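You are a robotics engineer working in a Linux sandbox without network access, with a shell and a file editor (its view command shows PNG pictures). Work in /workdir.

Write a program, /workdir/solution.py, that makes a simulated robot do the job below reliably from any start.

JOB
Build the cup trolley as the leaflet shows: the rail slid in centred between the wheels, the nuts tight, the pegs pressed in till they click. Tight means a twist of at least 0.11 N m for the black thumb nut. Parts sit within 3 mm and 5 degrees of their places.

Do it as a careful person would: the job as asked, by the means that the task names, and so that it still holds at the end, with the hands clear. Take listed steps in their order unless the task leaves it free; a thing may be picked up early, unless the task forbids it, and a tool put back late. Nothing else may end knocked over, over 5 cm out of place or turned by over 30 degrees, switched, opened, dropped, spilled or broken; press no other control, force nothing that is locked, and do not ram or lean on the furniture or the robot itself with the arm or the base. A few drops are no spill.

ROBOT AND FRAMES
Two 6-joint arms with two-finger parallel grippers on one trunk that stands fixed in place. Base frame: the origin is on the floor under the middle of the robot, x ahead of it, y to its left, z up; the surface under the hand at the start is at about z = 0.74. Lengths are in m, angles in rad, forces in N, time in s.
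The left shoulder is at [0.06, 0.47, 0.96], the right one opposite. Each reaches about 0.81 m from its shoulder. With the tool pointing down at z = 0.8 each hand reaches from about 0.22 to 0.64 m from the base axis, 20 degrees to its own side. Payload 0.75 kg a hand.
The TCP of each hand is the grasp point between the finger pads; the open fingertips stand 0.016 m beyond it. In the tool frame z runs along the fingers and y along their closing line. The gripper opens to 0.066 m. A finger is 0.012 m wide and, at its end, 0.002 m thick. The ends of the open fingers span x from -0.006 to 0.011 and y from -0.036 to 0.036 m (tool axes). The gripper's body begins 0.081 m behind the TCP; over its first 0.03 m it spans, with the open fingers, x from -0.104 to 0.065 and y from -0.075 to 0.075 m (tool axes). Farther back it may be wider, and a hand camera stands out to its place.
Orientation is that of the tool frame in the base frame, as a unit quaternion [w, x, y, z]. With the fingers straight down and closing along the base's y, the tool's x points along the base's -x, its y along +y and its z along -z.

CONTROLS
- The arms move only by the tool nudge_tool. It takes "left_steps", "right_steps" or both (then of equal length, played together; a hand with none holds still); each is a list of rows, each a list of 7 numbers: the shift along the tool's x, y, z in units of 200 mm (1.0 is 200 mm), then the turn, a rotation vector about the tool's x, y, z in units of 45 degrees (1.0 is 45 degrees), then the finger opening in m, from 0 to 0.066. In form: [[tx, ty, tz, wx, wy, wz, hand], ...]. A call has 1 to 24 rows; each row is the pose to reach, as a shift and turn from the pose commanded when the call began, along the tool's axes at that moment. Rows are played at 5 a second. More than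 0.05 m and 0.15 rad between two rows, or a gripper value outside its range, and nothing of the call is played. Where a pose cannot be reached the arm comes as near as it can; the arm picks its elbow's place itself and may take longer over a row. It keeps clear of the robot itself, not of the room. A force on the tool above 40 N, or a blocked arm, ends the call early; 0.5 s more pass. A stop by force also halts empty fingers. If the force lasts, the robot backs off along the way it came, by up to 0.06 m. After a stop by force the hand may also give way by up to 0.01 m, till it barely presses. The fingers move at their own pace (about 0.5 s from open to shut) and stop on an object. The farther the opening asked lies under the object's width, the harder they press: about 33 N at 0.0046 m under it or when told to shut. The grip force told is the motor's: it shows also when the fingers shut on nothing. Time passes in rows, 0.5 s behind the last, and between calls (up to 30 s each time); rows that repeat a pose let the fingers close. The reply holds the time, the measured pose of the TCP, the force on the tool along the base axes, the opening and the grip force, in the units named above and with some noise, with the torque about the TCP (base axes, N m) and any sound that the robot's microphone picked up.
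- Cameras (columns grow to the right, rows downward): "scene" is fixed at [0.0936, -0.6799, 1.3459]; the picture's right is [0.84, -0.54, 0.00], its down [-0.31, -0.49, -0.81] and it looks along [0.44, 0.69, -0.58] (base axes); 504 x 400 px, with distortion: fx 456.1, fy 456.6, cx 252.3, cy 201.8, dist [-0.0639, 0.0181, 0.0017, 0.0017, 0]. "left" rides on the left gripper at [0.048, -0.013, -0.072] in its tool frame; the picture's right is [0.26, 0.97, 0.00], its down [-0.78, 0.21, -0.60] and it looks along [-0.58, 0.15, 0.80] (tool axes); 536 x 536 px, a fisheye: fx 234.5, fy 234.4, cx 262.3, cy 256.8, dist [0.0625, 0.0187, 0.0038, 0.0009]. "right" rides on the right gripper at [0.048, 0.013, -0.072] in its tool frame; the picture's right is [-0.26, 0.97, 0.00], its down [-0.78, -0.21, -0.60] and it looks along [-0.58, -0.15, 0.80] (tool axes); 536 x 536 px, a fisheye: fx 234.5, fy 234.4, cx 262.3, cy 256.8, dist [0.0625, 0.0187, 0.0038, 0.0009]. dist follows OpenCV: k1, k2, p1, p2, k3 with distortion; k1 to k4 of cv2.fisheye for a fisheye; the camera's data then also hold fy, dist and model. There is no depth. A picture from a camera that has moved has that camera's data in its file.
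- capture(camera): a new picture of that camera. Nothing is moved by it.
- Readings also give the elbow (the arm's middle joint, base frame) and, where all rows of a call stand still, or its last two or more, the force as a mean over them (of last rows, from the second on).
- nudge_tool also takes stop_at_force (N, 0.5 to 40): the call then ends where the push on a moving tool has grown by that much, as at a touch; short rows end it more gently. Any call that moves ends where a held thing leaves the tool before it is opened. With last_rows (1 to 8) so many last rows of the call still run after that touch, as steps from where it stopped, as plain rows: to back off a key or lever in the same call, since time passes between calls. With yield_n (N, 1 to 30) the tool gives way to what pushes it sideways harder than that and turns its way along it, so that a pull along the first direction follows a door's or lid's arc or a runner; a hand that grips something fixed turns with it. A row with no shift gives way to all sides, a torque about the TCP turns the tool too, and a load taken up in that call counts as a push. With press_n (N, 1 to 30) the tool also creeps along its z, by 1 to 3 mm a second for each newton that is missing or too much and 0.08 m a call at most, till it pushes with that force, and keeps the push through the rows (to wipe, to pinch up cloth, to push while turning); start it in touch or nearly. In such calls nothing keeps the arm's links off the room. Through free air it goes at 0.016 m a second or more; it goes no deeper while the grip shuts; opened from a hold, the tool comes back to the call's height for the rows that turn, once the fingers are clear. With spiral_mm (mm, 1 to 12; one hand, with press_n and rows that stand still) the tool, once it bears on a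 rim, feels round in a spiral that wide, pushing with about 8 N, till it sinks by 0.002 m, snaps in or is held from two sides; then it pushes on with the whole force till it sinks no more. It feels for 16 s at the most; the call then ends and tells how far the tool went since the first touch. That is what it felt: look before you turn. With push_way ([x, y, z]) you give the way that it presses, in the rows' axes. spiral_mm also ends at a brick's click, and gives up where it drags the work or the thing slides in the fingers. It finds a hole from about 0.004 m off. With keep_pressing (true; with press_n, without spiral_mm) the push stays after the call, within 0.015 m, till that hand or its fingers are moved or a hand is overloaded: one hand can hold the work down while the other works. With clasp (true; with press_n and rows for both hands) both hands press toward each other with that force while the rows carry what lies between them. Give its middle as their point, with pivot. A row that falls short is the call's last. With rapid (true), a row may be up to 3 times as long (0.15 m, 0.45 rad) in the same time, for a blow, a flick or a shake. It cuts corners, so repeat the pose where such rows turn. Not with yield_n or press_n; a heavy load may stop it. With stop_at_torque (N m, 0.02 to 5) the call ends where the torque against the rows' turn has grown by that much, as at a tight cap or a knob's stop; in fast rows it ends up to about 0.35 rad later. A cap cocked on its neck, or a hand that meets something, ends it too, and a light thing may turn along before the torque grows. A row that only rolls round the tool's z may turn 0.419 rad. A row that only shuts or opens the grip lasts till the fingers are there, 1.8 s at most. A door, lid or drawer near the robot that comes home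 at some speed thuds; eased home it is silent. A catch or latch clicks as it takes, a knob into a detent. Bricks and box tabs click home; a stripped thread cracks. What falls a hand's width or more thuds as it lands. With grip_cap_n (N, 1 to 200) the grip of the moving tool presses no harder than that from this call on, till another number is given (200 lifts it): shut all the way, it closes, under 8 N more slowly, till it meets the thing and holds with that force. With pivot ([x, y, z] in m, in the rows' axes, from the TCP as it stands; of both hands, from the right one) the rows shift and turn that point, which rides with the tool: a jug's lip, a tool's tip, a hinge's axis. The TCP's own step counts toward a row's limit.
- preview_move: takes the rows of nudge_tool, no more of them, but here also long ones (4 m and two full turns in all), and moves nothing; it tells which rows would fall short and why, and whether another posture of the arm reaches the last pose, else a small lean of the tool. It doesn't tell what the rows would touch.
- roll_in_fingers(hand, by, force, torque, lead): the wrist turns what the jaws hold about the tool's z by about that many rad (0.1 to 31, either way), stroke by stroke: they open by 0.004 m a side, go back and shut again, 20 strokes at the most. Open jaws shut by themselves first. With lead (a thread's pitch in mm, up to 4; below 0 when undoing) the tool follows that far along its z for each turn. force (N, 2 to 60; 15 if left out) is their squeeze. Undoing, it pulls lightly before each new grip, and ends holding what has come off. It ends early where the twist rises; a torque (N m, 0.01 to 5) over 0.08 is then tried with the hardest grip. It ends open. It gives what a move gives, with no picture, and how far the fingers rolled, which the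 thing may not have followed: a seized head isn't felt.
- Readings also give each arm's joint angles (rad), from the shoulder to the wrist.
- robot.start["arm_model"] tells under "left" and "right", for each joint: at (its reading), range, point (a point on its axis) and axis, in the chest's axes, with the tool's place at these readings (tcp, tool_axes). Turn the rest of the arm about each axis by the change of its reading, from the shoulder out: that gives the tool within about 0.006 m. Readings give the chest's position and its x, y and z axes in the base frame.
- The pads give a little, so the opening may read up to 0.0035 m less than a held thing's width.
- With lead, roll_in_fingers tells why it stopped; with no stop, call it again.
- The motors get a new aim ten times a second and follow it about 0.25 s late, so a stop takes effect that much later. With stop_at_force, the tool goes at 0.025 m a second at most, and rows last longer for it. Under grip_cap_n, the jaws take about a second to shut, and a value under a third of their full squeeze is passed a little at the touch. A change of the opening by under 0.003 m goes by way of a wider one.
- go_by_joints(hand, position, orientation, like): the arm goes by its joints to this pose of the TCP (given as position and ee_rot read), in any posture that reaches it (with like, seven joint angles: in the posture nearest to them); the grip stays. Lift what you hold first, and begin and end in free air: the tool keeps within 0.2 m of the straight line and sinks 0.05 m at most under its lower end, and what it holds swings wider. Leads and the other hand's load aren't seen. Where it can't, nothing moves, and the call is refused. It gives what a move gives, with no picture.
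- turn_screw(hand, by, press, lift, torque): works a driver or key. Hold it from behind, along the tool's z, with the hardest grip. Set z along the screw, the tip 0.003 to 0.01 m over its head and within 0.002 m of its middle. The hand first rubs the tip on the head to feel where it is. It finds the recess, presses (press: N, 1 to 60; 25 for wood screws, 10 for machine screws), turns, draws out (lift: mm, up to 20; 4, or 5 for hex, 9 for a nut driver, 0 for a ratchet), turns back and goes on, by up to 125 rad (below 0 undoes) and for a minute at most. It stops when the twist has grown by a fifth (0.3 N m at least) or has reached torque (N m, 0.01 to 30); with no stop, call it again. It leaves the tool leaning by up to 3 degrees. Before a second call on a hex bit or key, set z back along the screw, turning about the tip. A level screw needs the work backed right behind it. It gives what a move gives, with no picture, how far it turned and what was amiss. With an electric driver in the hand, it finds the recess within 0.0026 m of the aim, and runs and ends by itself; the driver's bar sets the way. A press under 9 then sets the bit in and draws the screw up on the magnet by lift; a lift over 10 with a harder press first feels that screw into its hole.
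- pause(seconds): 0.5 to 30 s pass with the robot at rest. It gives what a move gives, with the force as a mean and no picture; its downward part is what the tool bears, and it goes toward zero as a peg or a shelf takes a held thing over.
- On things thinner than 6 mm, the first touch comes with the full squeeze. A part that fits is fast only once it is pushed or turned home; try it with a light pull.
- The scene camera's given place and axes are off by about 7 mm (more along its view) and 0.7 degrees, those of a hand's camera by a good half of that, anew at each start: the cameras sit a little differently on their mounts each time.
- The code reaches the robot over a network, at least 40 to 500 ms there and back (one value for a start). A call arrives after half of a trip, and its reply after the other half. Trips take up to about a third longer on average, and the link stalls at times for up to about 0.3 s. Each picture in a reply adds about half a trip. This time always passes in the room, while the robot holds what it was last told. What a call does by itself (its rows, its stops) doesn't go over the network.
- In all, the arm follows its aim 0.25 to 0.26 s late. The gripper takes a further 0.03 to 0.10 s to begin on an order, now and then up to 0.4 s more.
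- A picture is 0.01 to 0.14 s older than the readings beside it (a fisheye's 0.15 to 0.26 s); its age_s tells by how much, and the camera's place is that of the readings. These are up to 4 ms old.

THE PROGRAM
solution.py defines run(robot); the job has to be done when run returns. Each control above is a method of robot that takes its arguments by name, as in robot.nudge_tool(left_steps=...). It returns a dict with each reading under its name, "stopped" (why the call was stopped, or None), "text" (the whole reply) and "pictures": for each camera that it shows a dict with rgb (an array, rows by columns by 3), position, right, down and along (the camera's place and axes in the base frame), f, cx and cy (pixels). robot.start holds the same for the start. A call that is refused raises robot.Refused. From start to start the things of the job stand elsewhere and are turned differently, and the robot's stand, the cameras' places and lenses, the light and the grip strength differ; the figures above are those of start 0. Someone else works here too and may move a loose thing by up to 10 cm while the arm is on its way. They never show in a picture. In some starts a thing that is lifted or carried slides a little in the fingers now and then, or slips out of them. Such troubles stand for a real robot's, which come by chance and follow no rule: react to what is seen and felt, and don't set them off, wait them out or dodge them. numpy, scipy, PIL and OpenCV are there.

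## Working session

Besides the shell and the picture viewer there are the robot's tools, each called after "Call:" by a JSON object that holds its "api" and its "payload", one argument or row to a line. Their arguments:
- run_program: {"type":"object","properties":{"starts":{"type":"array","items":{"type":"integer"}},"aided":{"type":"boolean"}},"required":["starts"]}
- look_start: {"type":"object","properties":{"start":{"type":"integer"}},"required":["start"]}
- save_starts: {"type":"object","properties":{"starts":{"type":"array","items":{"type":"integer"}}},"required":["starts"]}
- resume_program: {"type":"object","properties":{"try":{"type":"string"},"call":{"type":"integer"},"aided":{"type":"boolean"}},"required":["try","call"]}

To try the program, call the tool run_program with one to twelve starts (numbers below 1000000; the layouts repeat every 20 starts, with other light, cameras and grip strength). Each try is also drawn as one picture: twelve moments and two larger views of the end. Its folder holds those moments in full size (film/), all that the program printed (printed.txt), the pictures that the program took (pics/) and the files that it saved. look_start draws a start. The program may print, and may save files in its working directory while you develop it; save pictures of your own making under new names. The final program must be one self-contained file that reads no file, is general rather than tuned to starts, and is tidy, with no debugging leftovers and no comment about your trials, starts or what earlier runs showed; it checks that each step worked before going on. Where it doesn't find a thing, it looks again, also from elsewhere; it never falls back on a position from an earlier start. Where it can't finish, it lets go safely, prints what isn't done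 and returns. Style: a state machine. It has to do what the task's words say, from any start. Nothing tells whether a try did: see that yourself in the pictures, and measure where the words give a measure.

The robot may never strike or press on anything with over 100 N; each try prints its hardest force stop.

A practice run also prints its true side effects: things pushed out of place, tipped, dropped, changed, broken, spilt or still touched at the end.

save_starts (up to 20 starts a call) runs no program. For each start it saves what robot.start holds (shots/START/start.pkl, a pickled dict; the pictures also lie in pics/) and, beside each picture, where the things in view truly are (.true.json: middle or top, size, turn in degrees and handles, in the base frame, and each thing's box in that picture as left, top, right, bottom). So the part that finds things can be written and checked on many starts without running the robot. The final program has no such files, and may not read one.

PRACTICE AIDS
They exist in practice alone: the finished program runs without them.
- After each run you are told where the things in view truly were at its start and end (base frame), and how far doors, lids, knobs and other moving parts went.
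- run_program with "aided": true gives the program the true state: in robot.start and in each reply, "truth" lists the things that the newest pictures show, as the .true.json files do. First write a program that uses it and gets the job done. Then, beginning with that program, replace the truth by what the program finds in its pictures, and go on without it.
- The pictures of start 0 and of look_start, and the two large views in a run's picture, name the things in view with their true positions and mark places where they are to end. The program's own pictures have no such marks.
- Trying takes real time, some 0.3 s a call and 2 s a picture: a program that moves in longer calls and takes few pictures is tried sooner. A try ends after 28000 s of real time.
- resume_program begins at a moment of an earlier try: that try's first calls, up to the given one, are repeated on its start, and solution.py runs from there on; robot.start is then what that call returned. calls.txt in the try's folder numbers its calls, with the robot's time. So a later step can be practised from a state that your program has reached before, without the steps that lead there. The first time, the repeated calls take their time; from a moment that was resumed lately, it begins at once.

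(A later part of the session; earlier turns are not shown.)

```bash
cd /workdir; cat src/job.py
```

```text
from hands import *


# ---------------------------------------------------------------- the job

STUD_TIP, SHOULDER, DECK_TOP, BOSS_TOP, PIN_TOUCH = MM * np.array([56, 38, 50, 62, 42])
PITCH, FREE_RUN, STROKE, TIGHT = 1 * MM, 36.0, 2.8, 0.11


class Job(Hands):
    """The steps of the leaflet as states; each does one part and names the next state."""

    def __init__(self, robot):
        super().__init__(robot)
        self.plate, self.station, self.state = None, None, "survey"
        self.troubles, self.loose_nut, self.turned = [], None, 0.0

    def step(self):
        try:
            self.state = getattr(self, self.state)()
        except Trouble as trouble:
            print(f"{self.state}: {trouble}")
            self.troubles.append(self.state)
            self.state = "recover"

    # -- what the steps share

    def reserved(self):
        return np.vstack([stand(self.station, 0.02), lane(self.station, 0.01), track(self.plate.pose, self.station, 0.01)])

    def free_seats(self, kind, spots):
        taken = [place[:2, 3] for joined, place in self.plate.joined if joined == kind]
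        return [frame(spot + SEAT[kind] * MM * UP) for spot in spots if all(norm(spot[:2] - xy) > 0.01 for xy in taken)]

    def fetch(self, parts, seat, tilts=TILTS):
        """Picks up the part that is easiest to take to a seat, by way of a stop on the table if need be."""
        for _ in range(3):
            goal, things = self.plate.pose @ seat, self.things()
            move, part = min(((best_move(part, goal, things, tilts), part) for part in parts), key=lambda o: o[0].cost)
            if move.cost > 12:
                cost, first, stopping = min((best_stop(part, goal, things, self.ground, self.reserved(), tilts) + (part,)
                                             for part in parts), key=lambda o: o[0])
                if cost + 4 < move.cost:
                    self.shift(stopping, first)
                    continue
            if np.isfinite(move.cost):
                arm = self.pick(part, move)
                return arm, frame(seat[:3, 3], self.plate.pose[:3, :3].T @ move.goal[:3, :3])
        raise Trouble(f"no way to bring the {parts[0].kind}")

    def over(self, arm, seat, height, ahead=0.0):
        """The tool's pose that holds its part over a seat, at a height above the table."""
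        return self.plate.pose @ frame((seat[0, 3] + ahead, seat[1, 3], height), seat[:3, :3]) @ inv(arm.grasp)

    def align(self, arm, target, tipped=True):
        """Looks and corrects till the held part is where it should be, as the trolley stands."""
        for _ in range(3):
            if self.look(arm, self.plate, tipped=tipped).support.get(self.plate, 0) < 0.4:
                raise Trouble("the trolley isn't where it was")
            off = norm(gap(arm.tool, target())[:3])
            self.body.reach(arm, target(), 0.4 * MM)
            if off < 3 * MM:
                break

    def work_in(self, arm, at, rim, radius, swing=0.0, depth=2.5 * MM):
        """Lowers the held part past a rim; while it bears on that, moves it about under a light push. Tells if it sank."""
        def sunk():
            print(f"   sunk {-gap(at(rim), arm.tool)[2] / MM:.1f}", gap(at(rim), arm.tool)[:2] / MM)  # dev
            return gap(at(rim), arm.tool)[2] < -depth

        way = line(arm.tool, at(rim - 2 * MM), 0.8 * MM)
        self.body.press(arm, way + way[-1:] * 3, [0] * len(way) + [0.7, 1.4, 2])
        for size in (1, 2):
            if sunk():
                return True
            middle = (at(rim) @ arm.grasp)[:3, 3]
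            self.body.press(arm, twisted(wiggled(at(rim - MM), size * radius), middle, size * swing), 3.2)
        return sunk()

    def face_station(self, part):
        """Names that end of a long part its front which points more the station's way."""
        if abs(wrapped(yaw_of(part.pose) - yaw_of(self.station))) > np.pi / 2:
            part.pose = part.pose @ frame(R=rot_z(np.pi))
            self.world.add(part, (2 * MM, 2 * MM, 2 * DEG))

    def shown(self, view, kind, seat):
        """How well a view bears out a part on the trolley."""
        return Outline(view, Part(kind, self.plate.pose @ seat), self.world.parts).support()

    def find_on(self, view, kind, seat, most):
        """Looks for a part on its seat or up to a height over it; gives the support and how far it lies from the seat."""
        fits = []
        for z in np.arange(0, most + MM, 2 * MM):
            part = Part(kind, self.plate.pose @ raised(seat, z))
            support = fit_alone(view, part, self.world.parts, part.pose, np.r_[0.3, 0.3, 2, 1, 1, 1] * MM, (4, 3, 2, 2))
            fits.append((support, gap(self.plate.pose @ seat, part.pose)[:3]))
        return max(fits, key=lambda fit: fit[0] - 150 * norm(fit[1][:2]))

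    # -- the states

    def survey(self):
        """Finds every part that isn't built in yet; looks again from elsewhere while one is missing."""
        world, views = self.world, []
        trolley = [self.plate] if self.plate and self.plate.joined else []
        built = [kind for part in trolley for kind in ["plate"] + [joined for joined, _ in part.joined]]
        wanted = {kind: count - built.count(kind) for kind, count in COUNT.items()}
        for aside in ASIDES:
            views += self.look_round(aside)
            self.ground = survey(world, views, wanted, trolley)
            missing = [kind for kind, count in wanted.items() if len(world.of_kind(kind)) < count]
            if not missing:
                break
            print("missing", missing)  # dev
        else:
            raise Trouble("can't find the " + ", ".join(missing))
        self.plate = world.of_kind("plate")[0]
        self.station = self.plate.pose if trolley else choose_station(self.plate, world, self.ground)
        return "clear"

    def recover(self):
        """Frees the hands after a trouble."""
        for arm in self.arms.values():
            if arm.held:
                self.put_aside(arm)
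            elif arm.tool[2, 3] < TABLE + 0.1:
                self.body.go(arm, raised(arm.tool, 0.05), 0.012)
        return "survey"

    def put_aside(self, arm):
        part = arm.held
        if part is self.plate or not self.holds(arm, part.kind):
            self.let_go(arm)
            return
        self.body.go(arm, raised(arm.tool, 0.03), 0.008)
        part.pose = arm.tool @ arm.grasp
        places = [(cost + 20 * norm(place[:2, 3] - part.xy) + strain(arm.hand, place @ inv(arm.grasp)), place)
                  for place, cost in free_places(part, self.things(), self.ground, self.reserved())]
        self.put(arm, min(places, key=lambda offer: offer[0])[1])

    def clear(self):
        """Moves aside what lies where the trolley is to be built."""
        blocking = in_the_way(self.plate, self.station, self.world.parts, 14 * MM)
        if not blocking:
            return "set_plate"
        offers = [best_stop(part, raised(self.station, 0.04), self.things(), self.ground, self.reserved(),
                            TILTS[:1] if part.kind == "nut" else TILTS) + (part,) for part in blocking]
        _, move, part = min(offers, key=lambda offer: offer[0])
        self.shift(part, move)
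        return "clear"

    def set_plate(self):
        """Slides the plate to the station; in stages, if no hand can hold it all the way."""
        plate = self.plate
        if plate.joined:
            return "spacers"
        self.face_station(plate)
        if station_strain(plate.pose, 0) < station_strain(self.station, 8 * MM) + 5 \
                and not in_the_way(plate, plate.pose, self.world.parts, 4 * MM):
            self.station = plate.pose
            return "spacers"
        way = slide_way(plate.pose, self.station)
        moves = [best_move(plate, place, self.things()) for place in (way[-1], way[2 * len(way) // 3], way[len(way) // 3])]
        self.slide(plate, moves[np.argmin([move.cost + (-3 if move.grip == "axle" else 6) * k for k, move in enumerate(moves)])])
        return "clear"

    def spacers(self):
        return "spacers" if self.slip_on("spacer") else "wheels"

    def wheels(self):
        return "wheels" if self.slip_on("wheel") else "rail"

    def slip_on(self, kind):
        """Puts a spacer or a wheel on the next axle; tells whether there was one."""
        seats = self.free_seats(kind, STUDS)
        if not seats:
            return False
        body = self.body
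        arm, seat = self.fetch(self.world.of_kind(kind), seats[0])
        part = arm.held

        def at(height):
            return self.over(arm, seat, height)

        self.travel(arm, at(STUD_TIP + 12 * MM))
        self.align(arm, lambda: at(STUD_TIP + 5 * MM))
        for _ in range(4):
            body.go(arm, at(SHOULDER + 5 * MM), 0.005)
            self.align(arm, lambda: at(SHOULDER + 4 * MM), False)
            if self.work_in(arm, at, SHOULDER, 1.1 * MM, 6 * DEG):
                break
        else:
            raise Trouble(f"the {kind} doesn't go onto its axle")
        for _ in range(3):
            body.go(arm, at(seat[2, 3] + 2 * MM), 0.004, free=False)
            felt = gap(at(seat[2, 3]), arm.tool)[2]
            print("   down", gap(at(seat[2, 3]), arm.tool)[:3] / MM)  # dev
            self.let_go(arm)
            view = self.look(arm, self.plate)
            support, over = max((self.shown(view, "spacer top" if kind == "spacer" else kind, raised(seat, z)), z)
                                for z in np.arange(-MM, max(felt, 0) + 3 * MM, 0.5 * MM))
            print(f"   seat {support:.2f} {over / MM:.1f}")  # dev
            if support < 0.3:
                break
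            if over < 3 * MM:
                self.plate.join(kind, seat)
                return True
            body.go(arm, at(seat[2, 3] + over), 0.007)
            body.grip(arm, 0, 2)
            body.press(arm, twisted([arm.tool] * 8, apply(self.plate.pose, seat[:3, 3]), 15 * DEG), 3)
            arm.held = part
        raise Trouble(f"the {kind} isn't on its seat")

    def rail(self):
        """Slides the rail in till it lies in both pairs of wheels."""
        if not self.free_seats("rail", [np.zeros(3)]):
            return "centre_rail"
        body, rail, plate = self.body, self.world.of_kind("rail")[0], self.plate
        self.face_station(rail)
        tilt = min(TILTS[:4], key=lambda tilt: feed_strain(plate.pose, tilt, 0))
        arm, seat = self.fetch([rail], frame((RAIL_START, 0, SEAT["rail"] * MM)), np.array([tilt]))

        def at(front, lift=0.0):
            return self.over(arm, frame(), seat[2, 3] + lift, front - 0.11)

        self.travel(arm, at(RAIL_START + 0.11, 0.015))
        self.align(arm, lambda: at(RAIL_START + 0.11, 2 * MM))
        for wheels in (-0.056, 0.056):
            for lift in MM * np.array([2, 3.5, 0.5, 5, -1]):
                body.go(arm, at(wheels - 0.015, lift), 0.006, free=wheels < 0)
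                self.align(arm, lambda: at(wheels - 0.014, lift))
                before = plate.pose
                body.go(arm, at(wheels + 0.013, lift), 0.002, free=False)
                self.look(arm, plate)
                print("   pair", gap(before, plate.pose)[:2] / MM, gap(at(wheels + 0.013), arm.tool) / MM)  # dev
                if apply(inv(plate.pose), apply(rail.pose, (0.11, 0, 0)))[0] > wheels + 3 * MM:
                    break
            else:
                body.go(arm, at(RAIL_START + 0.11), 0.006, free=False)
                raise Trouble("the rail doesn't go between the wheels")
        seat = frame((apply(inv(plate.pose), rail.pose[:3, 3])[0], 0, seat[2, 3]))
        self.let_go(arm)
        plate.join("rail", seat)
        return "centre_rail"

    def rail_offset(self, view):
        """How far the rail lies from the middle, by its ends in a view."""
        plate = self.plate
        seat = plate.take_off("rail")
        rail = Part("rail", plate.pose @ seat)
        support = fit_alone(view, rail, [plate], plate.pose, (10 * MM, 0.3 * MM, 0.3 * MM, 1e-4, 1e-4, 1e-4), (12, 8, 5, 3, 2, 2))
        offset = apply(inv(plate.pose), rail.pose[:3, 3])[0]
        plate.join("rail", frame((offset, 0, seat[2, 3])))
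        print(f"   rail {support:.2f} {offset / MM:.1f}")  # dev
        return offset

    def centre_rail(self):
        """Takes the rail by its end and moves it to the middle."""
        body, plate, arm = self.body, self.plate, self.use("right")
        tilt = min(TILTS[:4], key=lambda tilt: feed_strain(plate.pose, tilt, 0))

        def at(offset):
            return grasp_pose("rail", apply(plate.pose, (offset - 0.098, 0, SEAT["rail"] * MM)), yaw_of(plate.pose), tilt)

        body.retrack(arm)
        self.travel(arm, raised(at(dict(plate.joined)["rail"][0, 3]), 0.035), opening_for("rail"))
        for _ in range(5):
            offset = self.rail_offset(self.look(arm, plate))
            if abs(offset) < 1.2 * MM:
                return "deck"
            body.go(arm, at(offset), 0.007)
            body.reach(arm, at(offset), 0.7 * MM, 2)
            body.grip(arm, 0, 2)
            start = arm.tool
            body.go(arm, nudged(start, np.r_[-offset * plate.pose[:3, 0], 0, 0, 0]), 0.004, free=False)
            offset += gap(start, arm.tool)[:3] @ plate.pose[:3, 0]
            plate.join("rail", frame((offset, 0, plate.take_off("rail")[2, 3])))
            body.grip(arm, opening_for("rail"), 2)
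            body.go(arm, raised(arm.tool, 0.035), 0.01)
        raise Trouble("the rail doesn't stay in the middle")

    def vantage(self, arm, view, T):
        """The pose beside T from which the camera sees most of the trolley past the held part."""
        offers = []
        for far in (0.065, 0.085):
            for way in np.arange(12) * 30 * DEG:
                aside = nudged(T, np.r_[rot_z(way)[:, 0] * far, 0, 0, 0])
                view.pose, arm.held.pose = aside @ arm.calibration.mount, aside @ arm.grasp
                outline = Outline(view, self.plate, self.world.parts + [arm.held])
                if len(outline.P) > 20 and np.isfinite(strain(arm.hand, aside)):
                    W = apply(self.plate.pose, outline.P)
                    g = view.pull(W, outline.project()[1])
                    J = np.c_[g[:, :2], np.cross(W - self.plate.pose[:3, 3], g)[:, 2] / 0.06]
                    offers.append((far * np.trace(np.linalg.inv(J.T @ J + np.eye(3))), aside))
        return min(offers, key=lambda offer: offer[0])[1]

    def deck(self):
        """Lowers the deck onto the studs, aiming by a view from aside, as it hides them from above."""
        if not self.free_seats("deck", [np.zeros(3)]):
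            return "nuts"
        body, plate = self.body, self.plate
        arm, seat = self.fetch(self.world.of_kind("deck"), frame(SEAT["deck"] * MM * UP))

        def at(height):
            return self.over(arm, seat, height)

        view = self.look(arm)
        self.travel(arm, self.vantage(arm, view, at(STUD_TIP + 12 * MM)))
        for _ in range(5):
            self.look(arm, plate)
            body.go(arm, at(STUD_TIP + 8 * MM), 0.012)
            body.reach(arm, at(STUD_TIP + 4 * MM), 0.4 * MM)
            self.look(arm)
            body.reach(arm, at(STUD_TIP + 3 * MM), 0.4 * MM)
            if self.work_in(arm, at, STUD_TIP, 1.5 * MM, 1 * DEG):
                body.go(arm, at(SHOULDER), 0.002, free=False)
                print("   down", gap(at(SHOULDER), arm.tool)[:3] / MM)  # dev
            self.look(arm)
            if arm.held.pose[2, 3] < TABLE + SHOULDER + 6 * MM:
                break
            body.go(arm, at(STUD_TIP + 12 * MM), 0.006)
            body.go(arm, self.vantage(arm, view, at(STUD_TIP + 12 * MM)), 0.012)
        else:
            raise Trouble("the deck doesn't go onto the studs")
        self.let_go(arm)
        plate.join("deck", seat)
        view = self.look(arm, plate)
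        plate.take_off("deck")
        print([(round(self.shown(view, "deck", raised(seat, z) @ frame(R=rot_z(a))), 2)) for a in (0, np.pi) for z in MM * np.arange(-2, 3)])  # dev
        plate.join("deck", max((seat, seat @ frame(R=rot_z(np.pi))), key=lambda place: self.shown(view, "deck", place)))
        return "nuts"

    def nuts(self):
        """Sets a nut on the next stud and gives it a first turn."""
        if self.loose_nut:
            return "tighten"
        seats = self.free_seats("nut", STUDS)
        if not seats:
            return "pad"
        arm, seat = self.fetch(self.world.of_kind("nut"), seats[0], TILTS[:1])

        def at(height, twist):
            turn = arm.calibration.reading(self.over(arm, seat, height))[5] - twist
            return self.over(arm, seat @ frame(R=rot_z(turn)), height)

        self.travel(arm, at(STUD_TIP + 12 * MM, 0.3 - STROKE))
        self.align(arm, lambda: at(STUD_TIP + 3 * MM, 0.1 - STROKE))
        twists = np.arange(0.2 - STROKE, STROKE - 0.1, 0.13)
        depths = 1.3 * np.arange(len(twists)) - 3
        self.body.press(arm, [at(STUD_TIP - MM * min(depth, 2), twist) for depth, twist in zip(depths, twists)],
                        2.2 * ramp(depths, 2, 5))
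        arm.held, self.loose_nut, self.turned = None, (arm, seat), twists[-1] - twists[0]
        self.plate.join("nut", raised(seat, 5 * MM))
        return "tighten"

    def tighten(self):
        """Screws the loose nut down stroke by stroke, near its seat in short steps, till it resists three fresh grips."""
        body, plate, (arm, seat), firm = self.body, self.plate, self.loose_nut, 0

        def at(height):
            T = grasp_pose("nut", apply(plate.pose, (seat[0, 3], seat[1, 3], height - MM)), 0, 0)
            return T @ frame(R=rot_z(-STROKE - arm.calibration.reading(T)[5]))

        if norm(gap(arm.tool, at(STUD_TIP))[:3]) > 0.015:
            body.retrack(self.use(arm.hand))
            self.travel(arm, at(STUD_TIP + 0.02), 0.029)
        for _ in range(20):
            body.grip(arm, 0.029)
            if firm == 3:
                body.go(arm, raised(arm.tool, 0.04), 0.012)
                self.loose_nut = None
                return "nuts"
            body.roll(arm, -STROKE)
            view = self.look(arm, plate)
            plate.take_off("nut")
            support, off = self.find_on(view, "nut", seat, 6 * MM)
            print(f"   nut {support:.2f}", off / MM, gap(arm.tool, at(seat[2, 3] + off[2]))[:3] / MM, end=" ")  # dev
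            if support < 0.4:
                self.loose_nut = None
                raise Trouble("the nut isn't on its stud")
            plate.join("nut", raised(seat, off[2] * (not firm)))
            body.reach(arm, at(seat[2, 3] + off[2]), 0.5 * MM)
            body.grip(arm, 0)
            if self.holds(arm, "nut"):
                free = min(FREE_RUN - self.turned, 2 * np.pi * (off[2] - 0.8 * MM) / PITCH)
                firm += self.turn_nut(arm, free) and (off[2] < 1.6 * MM or self.turned > FREE_RUN)
                self.turned += arm.q[5] + STROKE
                print(f"turned {self.turned:.1f}", end="")  # dev
            print()  # dev
        raise Trouble("the nut doesn't get tight")

    def turn_nut(self, arm, free):
        """One stroke, fast as far as the nut surely runs free; tells whether it ended at a twist that is tight."""
        if free > 0.5:
            self.body.roll(arm, min(STROKE, arm.aim[5] + free), rest=0)
            print(f"[{free:.1f}] {arm.twist:.2f}", end=" ")  # dev
        while arm.aim[5] < STROKE - 0.01 and self.holds(arm, "nut"):
            self.body.roll(arm, min(STROKE, arm.aim[5] + 0.35), rest=0)
            print(f"{arm.twist:.2f}", end=" ")  # dev
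            if arm.twist > TIGHT + 0.01:
                return True
        return False

    def pad(self):
        """Sets the cork pad over the deck's boss."""
        if not self.free_seats("pad", [np.zeros(3)]):
            return "pegs"
        body, plate = self.body, self.plate
        arm, seat = self.fetch(self.world.of_kind("pad"), frame(SEAT["pad"] * MM * UP))

        def at(height):
            return self.over(arm, seat, height)

        self.travel(arm, at(BOSS_TOP + 15 * MM))
        for _ in range(4):
            self.align(arm, lambda: at(BOSS_TOP + 5 * MM))
            if self.work_in(arm, at, BOSS_TOP, 1.5 * MM):
                body.go(arm, at(DECK_TOP - 2 * MM), 0.002, free=False)
                print("   down", gap(at(DECK_TOP), arm.tool)[:3] / MM)  # dev
                if gap(at(DECK_TOP), arm.tool)[2] < 2.5 * MM:
                    break
            body.go(arm, at(BOSS_TOP + 6 * MM), 0.004)
        else:
            raise Trouble("the pad doesn't go over the boss")
        self.let_go(arm)
        support, off = self.find_on(self.look(arm, plate), "pad", seat, 12 * MM)
        print(f"   pad {support:.2f}", off / MM)  # dev
        if support < 0.4:
            raise Trouble("the pad isn't on the deck")
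        plate.join("pad", seat)
        return "pegs"

    def pegs(self):
        """Stands a peg in the next hole and presses it, ever harder, till it clicks."""
        body, plate = self.body, self.plate
        seats = self.free_seats("peg", PEG_HOLES @ dict(plate.joined)["deck"][:3, :3].T)
        if not seats:
            return "inspect"
        arm, seat = self.fetch(self.world.of_kind("peg"), seats[0])

        def at(height):
            return self.over(arm, seat, height)

        self.travel(arm, at(PIN_TOUCH + 18 * MM))
        for _ in range(5):
            self.align(arm, lambda: at(PIN_TOUCH + 4 * MM))
            self.align(arm, lambda: at(PIN_TOUCH + 3 * MM))
            body.sounds.clear()
            if self.work_in(arm, at, PIN_TOUCH, 0.9 * MM, depth=1.6 * MM) or True:
                for force in (5, 7, 9, 11, 13, 16):
                    if not body.sounds:
                        body.press(arm, [at(PIN_TOUCH - 4.5 * MM)] * 2, [force - 1, force])
                        print("   press", force, gap(at(0), arm.tool)[:3] / MM, body.sounds)  # dev
            if body.sounds:
                break
            body.go(arm, at(PIN_TOUCH + 5 * MM), 0.004)
        else:
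            raise Trouble("the peg doesn't click in")
        body.go(arm, at(seat[2, 3]), free=False)
        self.look(arm, plate)  # dev
        self.let_go(arm)
        view = self.look(arm, plate)
        print("   lean", self.lean_of([view], seat))  # dev
        plate.join("peg", seat)
        return "pegs"

    def lean_of(self, views, seat):
        """How a peg on its seat leans, as a turn about the mouth of its hole, and how well the views bear that out."""
        mouth = self.plate.pose @ frame((seat[0, 3], seat[1, 3], DECK_TOP))
        peg, fits = Part("peg", mouth), []
        for view in views:
            for lean in bench_grid((-9, -9), (10, 10), 4.5).reshape(-1, 2) * DEG:
                peg.pose = mouth @ frame(R=spin(np.r_[lean, 0])) @ frame((0, 0, seat[2, 3] - DECK_TOP))
                support = fit_alone(view, peg, self.world.parts, peg.pose @ frame((0, 0, DECK_TOP - seat[2, 3])),
                                    (0.3 * MM, 0.3 * MM, 0.7 * MM, 5 * DEG, 5 * DEG, 1e-4), (5, 3, 2))
                fits.append((round(support, 2), np.cross(UP, peg.pose[:3, 2])[:2] / DEG, gap(self.plate.pose @ seat, peg.pose)[:3] / MM))
        return max(fits, key=lambda fit: fit[0])

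    def inspect(self):
        for arm in self.arms.values():
            self.park(arm)
        return "done"
```

```bash
cd /workdir; cat tools/dbg.py tools/dev.py tools/ed.py tools/du.py tools/mont.py
```

```text
import sys; sys.path.insert(0,'/workdir/tools')
from dev import *
from du import crop, grid, NAME
from job import *
import copy
np.set_printoptions(linewidth=200,suppress=True,precision=1)
def overlay(H,view,name,extra=(),c=(262,215),half=150,sc=3):
    held=[a.held for a in H.arms.values() if a.held and a.hand==view.hand]
    O=H.world.outlines(view,held); pts=[np.vstack([o.project()[0] for o in O]) if O else [],np.vstack([Outline(view,p).project()[0] for p in held+list(extra)]) if held or extra else []]
    cv2.imwrite(f'o_{name}.png',crop(view,c,half,sc,pts,gamma=0.75))
def tr(robot,kinds=None,near=None,r=0.13):
    out=[]
    for t in robot.truth or []:
        k=NAME.get(t['name'],t['name'])
        if (kinds is None or k in kinds) and (near is None or norm(np.array(t['centre'][:2])-near[:2])<r): out.append(f"{k}{np.round((np.array(t['centre'])-[0,0,TABLE])*1e3).astype(int).tolist()}y{t['yaw']:.0f}t{t['tilt']}".replace(' ',''))
    return ' '.join(out)
def save(H,tag=''):
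    r=H.body.robot; H.body.robot=None; rep=H.body.reply; H.body.reply=None
    pickle.dump(H,open(f'state{r.n+r.base}.pkl','wb')); H.body.robot=r; H.body.reply=rep; print('==',r.n+r.base,tag,'t',round(r.last['clock']))
def load(robot,run,n):
    H=pickle.load(open(f'/workdir/runs/{run}/state{n}.pkl','rb')); H.body.robot=robot
    if robot: robot.base=n
    H.troubles=[]; H.loose_nut=getattr(H,'loose_nut',None); H.body.sounds=[]
    for p in H.world.parts+[a.held for a in H.arms.values() if a.held]:
        J=getattr(p,'joined',[]); p.joined=[]; p.shape=SHAPES[p.kind]
        for j in J: p.join(*j)
    return H
_look=Hands.look
def look(self,arm,*loose,**kw):
    r=self.body.robot; g0=arm.grasp; p0=[p.pose for p in loose]; snap=self.body.snap; got=[]
    self.body.snap=lambda a:(got.append(snap(a)),got[-1])[1]
    try: v=_look(self,arm,*loose,**kw)
    finally:
        del self.body.snap; v=got[-1]; n=r.n+r.base
        with open('looks.pkl','ab') as f: pickle.dump(dict(n=r.n,hand=v.hand,tool=v.tool,mount=arm.calibration.mount,opening=v.opening,parts=[(p.kind,p.pose,list(p.joined)) for p in self.world.parts],held=(arm.held.kind,arm.held.pose) if arm.held else None),f)
        sup=getattr(v,'support',{}); s=f' L{n} {arm.hand[0]}'
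        for p,q in zip(loose,p0): d=gap(q,p.pose); s+=f' {p.kind} {sup.get(p,0):.2f} {np.r_[d[:2]/MM,d[5]/DEG]}'
        if arm.held: d=gap(g0,arm.grasp); s+=f' held {getattr(v,"held",0):.2f} {np.r_[d[:3]/MM,d[3:]/DEG]} w{arm.width*1e3:.1f}'
        print(s+(' T '+tr(r,['rail','deck','plate']) if arm.held and arm.held.kind in ('rail','deck') else '')); overlay(self,v,f'{n}')
    return v
Hands.look=look
_th=Hands.take_hold
def take_hold(self,part,move):
    print(f' take {part.kind} {part.xy*1e3} {move.hand} cost {move.cost:.1f} tilt {move.tilt/DEG:.0f} head {(move.heading-bearing(move.hand,part.xy))/DEG:.0f}'); return _th(self,part,move)
Hands.take_hold=take_hold
def play(H,until='done',steps=99,limit=4):
    r=H.body.robot
    out=sys.stdout; sys.stdout=open('log.txt','w',buffering=1); t0=time.process_time(); w0=time.time()
    try:
        for _ in range(steps):
            if H.state==until or len(H.troubles)>limit: break
            H.step(); save(H,H.state)
            if H.plate and r.truth: print('  T',tr(r,None,H.plate.xy,0.075))
    except Exception: traceback.print_exc(file=sys.stdout); print(traceback.format_exc()[-300:],file=out)
    sys.stdout=out; print(H.state,H.troubles,'cpu',round(time.process_time()-t0),'wall',round(time.time()-w0))

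RES={}
def start(robot,table):
    """resumed runs find their saved state by the clock"""
    t=robot.start['clock']
    if t<1: return Job(robot)
    best=None
    for run,n in table:
        for l in open(f'/workdir/runs/{run}/calls.txt'):
            if l.split()[0]==str(n) and (best is None or abs(float(l.split()[1])-t)<best[0]): best=(abs(float(l.split()[1])-t),run,n)
    print('resume',best); return load(robot,*best[1:])
import sys; sys.path.insert(0,'/workdir/src')
import pickle, numpy as np, time, os, traceback
class Tap:
    """logs every call and reply"""
    def __init__(s,robot):
        s._r=robot; s.base=0; s.start=robot.start; s.Refused=robot.Refused; s.n=0; s.f=open('calls.pkl','wb'); s.truth={}
        pickle.dump(('start',{},dict(robot.start)),s.f); s.see(robot.start); s.last=robot.start
    def see(s,r):
        if r.get('truth'): s.truth=r['truth']
    def __getattr__(s,name):
        if name.startswith('_'): raise AttributeError(name)
        def call(**kw):
            s.n+=1
            try: r=getattr(s._r,name)(**kw)
            except s.Refused as e:
                print('REFUSED',name,e); pickle.dump((name,kw,str(e)),s.f); raise
            pickle.dump((name,kw,dict(r)),s.f); s.f.flush(); s.see(r)
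            if 'clock' in r: s.last=r
            if r.get('stopped'): print('STOPPED',s.n,r['stopped'])
            return r
        return call
def calls(run):
    out=[]
    with open(f'/workdir/runs/{run}/calls.pkl','rb') as f:
        while True:
            try: out.append(pickle.load(f))
            except EOFError: return out
class Replay:
    """plays a log back to the program, whatever it asks"""
    class Refused(Exception): pass
    class End(BaseException): pass
    def __init__(s,run,n=0): s.log=calls(run); s.start=s.last=s.log[0][2]; s.n=n; s.truth=s.start.get('truth')
    def __getattr__(s,name):
        if name.startswith('_'): raise AttributeError(name)
        def call(**kw):
            s.n+=1
            if s.n>=len(s.log) or s.log[s.n][0]!=name: raise s.End(f'call {s.n} {name}')
            r=s.log[s.n][2]
            if isinstance(r,str): raise s.Refused(r)
            if 'clock' in r: s.last=r
            if r.get('truth'): s.truth=r['truth']
            return r
        return call
def edit(p,*pairs):
    p='/workdir/'+p; s=open(p).read()
    for a,b in pairs:
        if isinstance(a,tuple):
            i=s.index(a[0]); j=s.index(a[1],i) if a[1] else len(s); s=s[:i]+b+s[j:]
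        else:
            assert s.count(a)==1,(p,a,s.count(a)); s=s.replace(a,b)
    open(p,'w').write(s)
import sys; sys.path.insert(0,'/workdir/src')
import pickle, numpy as np, cv2, time, glob
np.set_printoptions(linewidth=200,suppress=True,precision=2)
NAME={'black axle plate':'plate','blue trolley deck':'deck','white rail wheel':'wheel','aluminium spacer':'spacer','black thumb nut':'nut','cork cup pad':'pad','slotted aluminium rail':'rail','yellow cup peg':'peg'}
def caps(run):
    return [e for e in pickle.load(open(f'/workdir/runs/{run}/log.pkl','rb')) if e['kind']=='cap']
def crop(v,c,half,sc,pts=(),gain=1.0,gamma=1.0):
    M=np.array([[sc,0,-(c[0]-half)*sc],[0,sc,-(c[1]-half)*sc]],float)
    im=cv2.warpAffine(v.rgb[...,::-1].copy(),M,(int(2*half*sc),)*2,flags=cv2.INTER_CUBIC)
    im=(np.clip(im*gain/255,0,1)**gamma*255).astype(np.uint8).copy()
    cols=[(0,0,255),(0,255,0),(255,0,255),(255,255,0)]
    for k,P in enumerate(pts):
        for p in np.reshape(P,(-1,2)):
            q=M@[p[0],p[1],1]
            if abs(q).max()<5000: cv2.circle(im,(int(round(q[0]*8)),int(round(q[1]*8))),8 if sc>2.5 else 4,cols[k%4],-1,cv2.LINE_AA,3)
    return im
def grid(ims,cols,out):
    H=max(i.shape[0] for i in ims);W=max(i.shape[1] for i in ims); rows=(len(ims)+cols-1)//cols
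    M=np.zeros((rows*H,cols*W,3),np.uint8)
    for k,i in enumerate(ims): M[k//cols*H:k//cols*H+i.shape[0],k%cols*W:k%cols*W+i.shape[1]]=i
    cv2.imwrite(out,M)
def alltruth(s):
    import json
    T={}
    for c in ['scene','left','right']:
        for t in json.load(open(f'/workdir/shots/{s%20}/pics/000_{c}.true.json'))['things']:
            if t['name'] in NAME: T[(t['name'],tuple(t['centre']))]=t
    return list(T.values())
import sys,cv2,numpy as np,os
# usage: mont.py out cols scale [rot] files...
out=sys.argv[1]; cols=int(sys.argv[2]); sc=float(sys.argv[3]); fs=sys.argv[4:]
rot=False; crop=None
while fs and (fs[0]=='rot' or fs[0].startswith('crop=')):
    if fs[0]=='rot': rot=True
    else: crop=[int(v) for v in fs[0][5:].split(',')]
    fs=fs[1:]
ims=[]
for f in fs:
    im=cv2.imread(f)
    if crop: im=im[crop[1]:crop[3],crop[0]:crop[2]]
    if rot: im=cv2.rotate(im,cv2.ROTATE_180)
    im=cv2.resize(im,None,fx=sc,fy=sc,interpolation=cv2.INTER_CUBIC if sc>=1 else cv2.INTER_AREA)
    cv2.putText(im,os.path.basename(f)[:-4],(4,16),0,0.5,(0,255,255),1)
    ims.append(im)
H=max(i.shape[0] for i in ims);W=max(i.shape[1] for i in ims)
rows=(len(ims)+cols-1)//cols
M=np.zeros((rows*H,cols*W,3),np.uint8)
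for k,i in enumerate(ims): M[k//cols*H:k//cols*H+i.shape[0],k%cols*W:k%cols*W+i.shape[1]]=i
cv2.imwrite(out,M)
```

```bash
cd /workdir; for d in runs/024_*; do echo $d; ls $d | grep -v "^o_\|^state" | tr '\n' ' '; tail -3 $d/printed.txt | cut -c1-300; du -sh $d; done; df -h /workdir | tail -1; grep -l "left the tool" runs/*/log.txt runs/*/printed.txt runs/*/calls.txt 2>/dev/null; ps aux --sort=-rss | head -8
```

```text
runs/024_start20
calls.txt film.png log.txt looks.pkl printed.txt solution.py recover ['spacers', 'spacers', 'spacers', 'survey', 'survey'] cpu 225 wall 1327
95M	runs/024_start20
runs/024_start21
calls.pkl calls.txt film.png log.txt looks.pkl printed.txt solution.py recover ['clear', 'set_plate', 'recover', 'recover', 'set_plate'] cpu 66 wall 348
105M	runs/024_start21
runs/024_start22
calls.txt film.png log.txt looks.pkl printed.txt solution.py done [] cpu 71 wall 2382
223M	runs/024_start22
runs/024_start23
calls.txt film.png log.txt looks.pkl printed.txt solution.py recover ['set_plate', 'recover', 'set_plate', 'set_plate', 'set_plate'] cpu 72 wall 412
76M	runs/024_start23
runs/024_start24
calls.txt film.png log.txt looks.pkl printed.txt solution.py recover ['spacers', 'survey', 'spacers', 'spacers', 'recover'] cpu 82 wall 791
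106M	runs/024_start24
runs/024_start25
calls.txt film.png log.txt looks.pkl printed.txt solution.py recover ['wheels', 'deck', 'survey', 'survey', 'survey'] cpu 174 wall 2200
150M	runs/024_start25
/dev/vda        252G  3.7G   78G   5% /
runs/024_start22/log.txt
runs/024_start25/log.txt
runs/020_start9/printed.txt
USER       PID %CPU %MEM    VSZ   RSS TTY      STAT START   TIME COMMAND
root         1  4.2  0.3  63024 12708 ?        S<Ll 12:11   0:06 /process_api --firecracker-init --addr 0.0.0.0:2024 --max-ws-buffer-size 32768 --block-local-connections --log-vsock-port 5002 --control-vsock-port 5001 --listen-vsock-port 2024 --tcp-readiness-only --auth-required
agent     1187  0.0  0.1   5652  4588 ?        Ss   12:12   0:00 bash /dev/fd/3
agent     1577  0.0  0.1   7112  4240 ?        R    12:13   0:00 ps aux --sort=-rss
agent     1578  0.0  0.0   7696  3252 ?        S    12:13   0:00 head -8
agent     1535  0.0  0.0   5652  2800 ?        S    12:13   0:00 bash /dev/fd/3
agent     1536  0.0  0.0   5532  2608 ?        S    12:13   0:00 bash /dev/fd/3
```

```bash
cd /workdir; grep -v "^  T" runs/024_start25/log.txt | tail -40 | cut -c1-220; head -5 runs/024_start22/calls.txt; tail -3 runs/024_start22/calls.txt
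```

```text
 L349 r plate 0.62 [ 0.1 -0.6 -0.3] held 0.77 [ 0.  -0.  -0.6  0.  -0.9 -0. ] w19.6 T plate[322,-22,28]y-37t0 rail[464,-130,25]y-38t1 deck[533,235,12]y-106t0
 L355 r plate 0.64 [-9.3  6.1  2.5] held 0.76 [-0.1  0.1 -1.3 -0.  -1.   0.1] w19.6 T plate[312,-13,28]y-35t0 rail[449,-118,28]y-39t2 deck[533,235,12]y-106t0
   pair [-9.3  6.1] [ 12.3 -19.2   0.4  11.3   2.3 -53.2]
 L357 r plate 0.62 [ 0.2 -0.5 -0. ] held 0.74 [ 0.  -0.1  0.4 -0.   0.6  0.1] w19.6 T plate[312,-13,28]y-35t0 rail[459,-119,30]y-36t3 deck[533,235,12]y-106t0
 L362 r plate 0.62 [ 0.1 -0.4  0.3] held 0.76 [-0.   0.2 -0.6  0.  -0.7 -0.4] w19.6 T plate[312,-13,28]y-35t0 rail[437,-100,32]y-35t2 deck[533,235,12]y-106t0
   pair [ 0.1 -0.4] [0.9 0.6 4.9 9.  8.5 7.9]
 L364 r plate 0.69 [1.7 0.  0.5] held 0.79 [ 0.   0.2 -0.3 -0.  -0.1 -0.2] w19.6 T plate[312,-13,28]y-35t0 rail[369,-52,29]y-35t3 deck[533,235,12]y-106t0
 L370 r plate 0.76 [-1.2  1.   0. ] held 0.81 [-0.   0.3 -1.8 -0.  -2.  -0.2] w19.6 T plate[312,-13,28]y-35t0 rail[347,-37,30]y-35t1 deck[533,235,12]y-106t0
   pair [-1.2  1. ] [ 2.6 -1.5  2.1 23.5 28.3  6.2]
== 372 centre_rail t 781
 L374 r plate 0.69 [ 0.4 -0.8  0. ]
   rail 0.79 -43.2
 L381 r plate 0.68 [0.1 0.2 0. ]
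   rail 0.73 -0.8
== 381 deck t 798
 take deck [535.4 236.2] left cost 0.3 tilt 0 head 41
 L385 l deck 0.81 [-0.6 -0.5  0.2]
 L388 l deck 0.77 [-0.4  0.3  0. ]
 L390 l held 0.79 [ 0.1  0.2 -0.1  0.1  0.   0.2] w39.1 T plate[312,-13,28]y-35t0 rail[312,-13,28]y-35t0 deck[532,236,49]y-106t1
STOPPED 392 stopped in row 13 (left hand): the held thing left the tool; the commanded pose is now the measured one
deck: the arm was stopped on its way
== 392 recover t 830
== 394 survey t 834
missing ['deck']
missing ['deck']
missing ['deck']
survey: can't find the deck
== 449 recover t 977
== 449 survey t 977
missing ['deck']
missing ['deck']
missing ['deck']
survey: can't find the deck
== 503 recover t 1130
== 503 survey t 1130
missing ['deck']
missing ['deck']
missing ['deck']
survey: can't find the deck
== 557 recover t 1284
1 2.4 s nudge_tool
2 3.2 s go_by_joints
3 5.2 s nudge_tool
4 5.2 s capture
5 7.5 s nudge_tool
874 1400.0 s nudge_tool
875 1400.1 s capture
876 1405.1 s nudge_tool
```

```bash
cd /workdir; grep -n -B6 -A8 "left the tool" runs/024_start22/log.txt | cut -c1-250; echo ------; grep -n -B10 -A8 "left the tool" runs/020_start9/printed.txt | cut -c1-250; echo; grep "^==" runs/024_start22/log.txt | tr '\n' ';'
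```

```text
250-   nut 0.90 [-0.2  0.1  3.5] [ 0.2 -0.7 -0.6] [15.3] 0.03 
251- L713 l plate 0.57 [-0.3 -0.5 -0. ]
252-   nut 0.84 [-0.2 -0.   3. ] [-0.3 -1.1 -0.7] [12.0] 0.05 
253- L722 l plate 0.57 [-0.1 -0.  -0.5]
254-   nut 0.88 [-0.2  0.   2. ] [-0.3 -1.  -1.5] [5.5] 0.34 0.28 
255- L729 l plate 0.59 [-0.7 -0.1 -0.9]
256:   nut 0.85 [-0.1 -0.1  1.4] [-1.6  0.3 -2.7] STOPPED 735 stopped in row 5 (left hand): the held thing left the tool; the commanded pose is now the measured one
257-[1.9] -0.03 
258- L738 l plate 0.57 [1.5 5.6 7.8]
259-   nut 0.96 [-0.4 -0.1  1.1] [16.2 15.7 -3.9] 
260- L746 l plate 0.60 [-0.3 11.2  4.5]
261-   nut 0.81 [-0.2 -0.   1. ] [ 1.2 10.7 -2.8] 0.29 
262- L755 l plate 0.60 [-1.1  1.5 -1.8]
263-   nut 0.91 [-0.2 -0.1  0.8] [-2.6 -0.6 -0.7] 0.26 
264- L764 l plate 0.57 [0.1 0.2 0.1]
------
17-3 sup 0.75 h 53.25 off [-0.8 -0.3 -2.2] plate[377,26,28]y-111t0 nut[373,88,59]y-98t0
18- -0.05/6 0.01/5 -0.04/0 -0.06/0 -0.06/6 -0.04/3 0.01/3 w18.8
19- L195 l plate 0.81 [-0.2  0.1  0.3]
20-4 sup 0.77 h 52.25 off [-0.8 -0.7 -1.9] plate[376,26,28]y-111t0 nut[372,88,58]y-58t0
21- -0.01/-1 -0.03/4 -0.01/2 -0.06/2 -0.01/8 -0.03/6 -0.02/6 w18.3
22- L207 l plate 0.80 [-0.5  0.1  0.1]
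23-5 sup 0.75 h 51.00 off [-0.6 -0.6 -1.9] plate[376,26,28]y-111t0 nut[372,88,57]y-18t0
24- -0.07/9 -0.02/2 -0.02/1 -0.10/6 -0.03/6 -0.15/10 -0.28/15 w18.8
25- L220 l plate 0.82 [ 0.   0.2 -0.2]
26-6 sup 0.87 h 50.50 off [-0.2  0.3 -2. ] plate[376,27,28]y-111t0 nut[372,88,57]y49t0
27:STOPPED 124 stopped in row 4 (left hand): the held thing left the tool; the commanded pose is now the measured one
28- -0.02/-2 0.04/6 -0.04/1 -0.03/5 -0.00/3 -0.11/11 -0.01/3 w0.0
29- L232 l plate 0.37 [  4.1  10.  -12.2]
30-7 sup 0.00 h 57.75 off [18.7 11.   5.3] plate[384,42,29]y-123t1 nut[392,103,57]y29t1
31- -0.04/7 -0.08/7 -0.06/9 0.05/-1 -0.06/8 -0.04/8 -0.06/7 w0.0
32- L247 l plate 0.00 [-6.3  4.2 -7.1]
33-8 sup 0.09 h 55.75 off [-2.9  0.6 -3.6] plate[388,58,28]y-131t0
34- -0.06/8 -0.01/5 -0.02/4 -0.04/4 -0.02/5 -0.04/5 0.03/2 w0.0

== 20 clear t 28;== 31 clear t 65;== 31 set_plate t 65;== 43 set_plate t 90;== 43 spacers t 90;== 71 spacers t 134;== 106 spacers t 190;== 134 spacers t 234;== 159 spacers t 274;== 159 wheels t 274;== 185 wheels t 313;== 210 wheels t 354;== 239 wheels t 399;== 265 wheels t 443;== 265 rail t 443;== 309 centre_rail t 513;== 318 deck t 527;== 340 nuts t 566;== 357 tighten t 601;== 445 nuts t 721;== 467 tighten t 766;== 552 nuts t 888;== 568 tighten t 923;== 658 nuts t 1048;== 680 tighten t 1092;== 769 nuts t 1229;== 769 pad t 1229;== 792 pegs t 1267;== 820 pegs t 1316;== 850 pegs t 1360;== 875 pegs t 1400;== 875 inspect t 1400;== 876 done t 1405;
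```

View /workdir/runs/024_start22/film.png

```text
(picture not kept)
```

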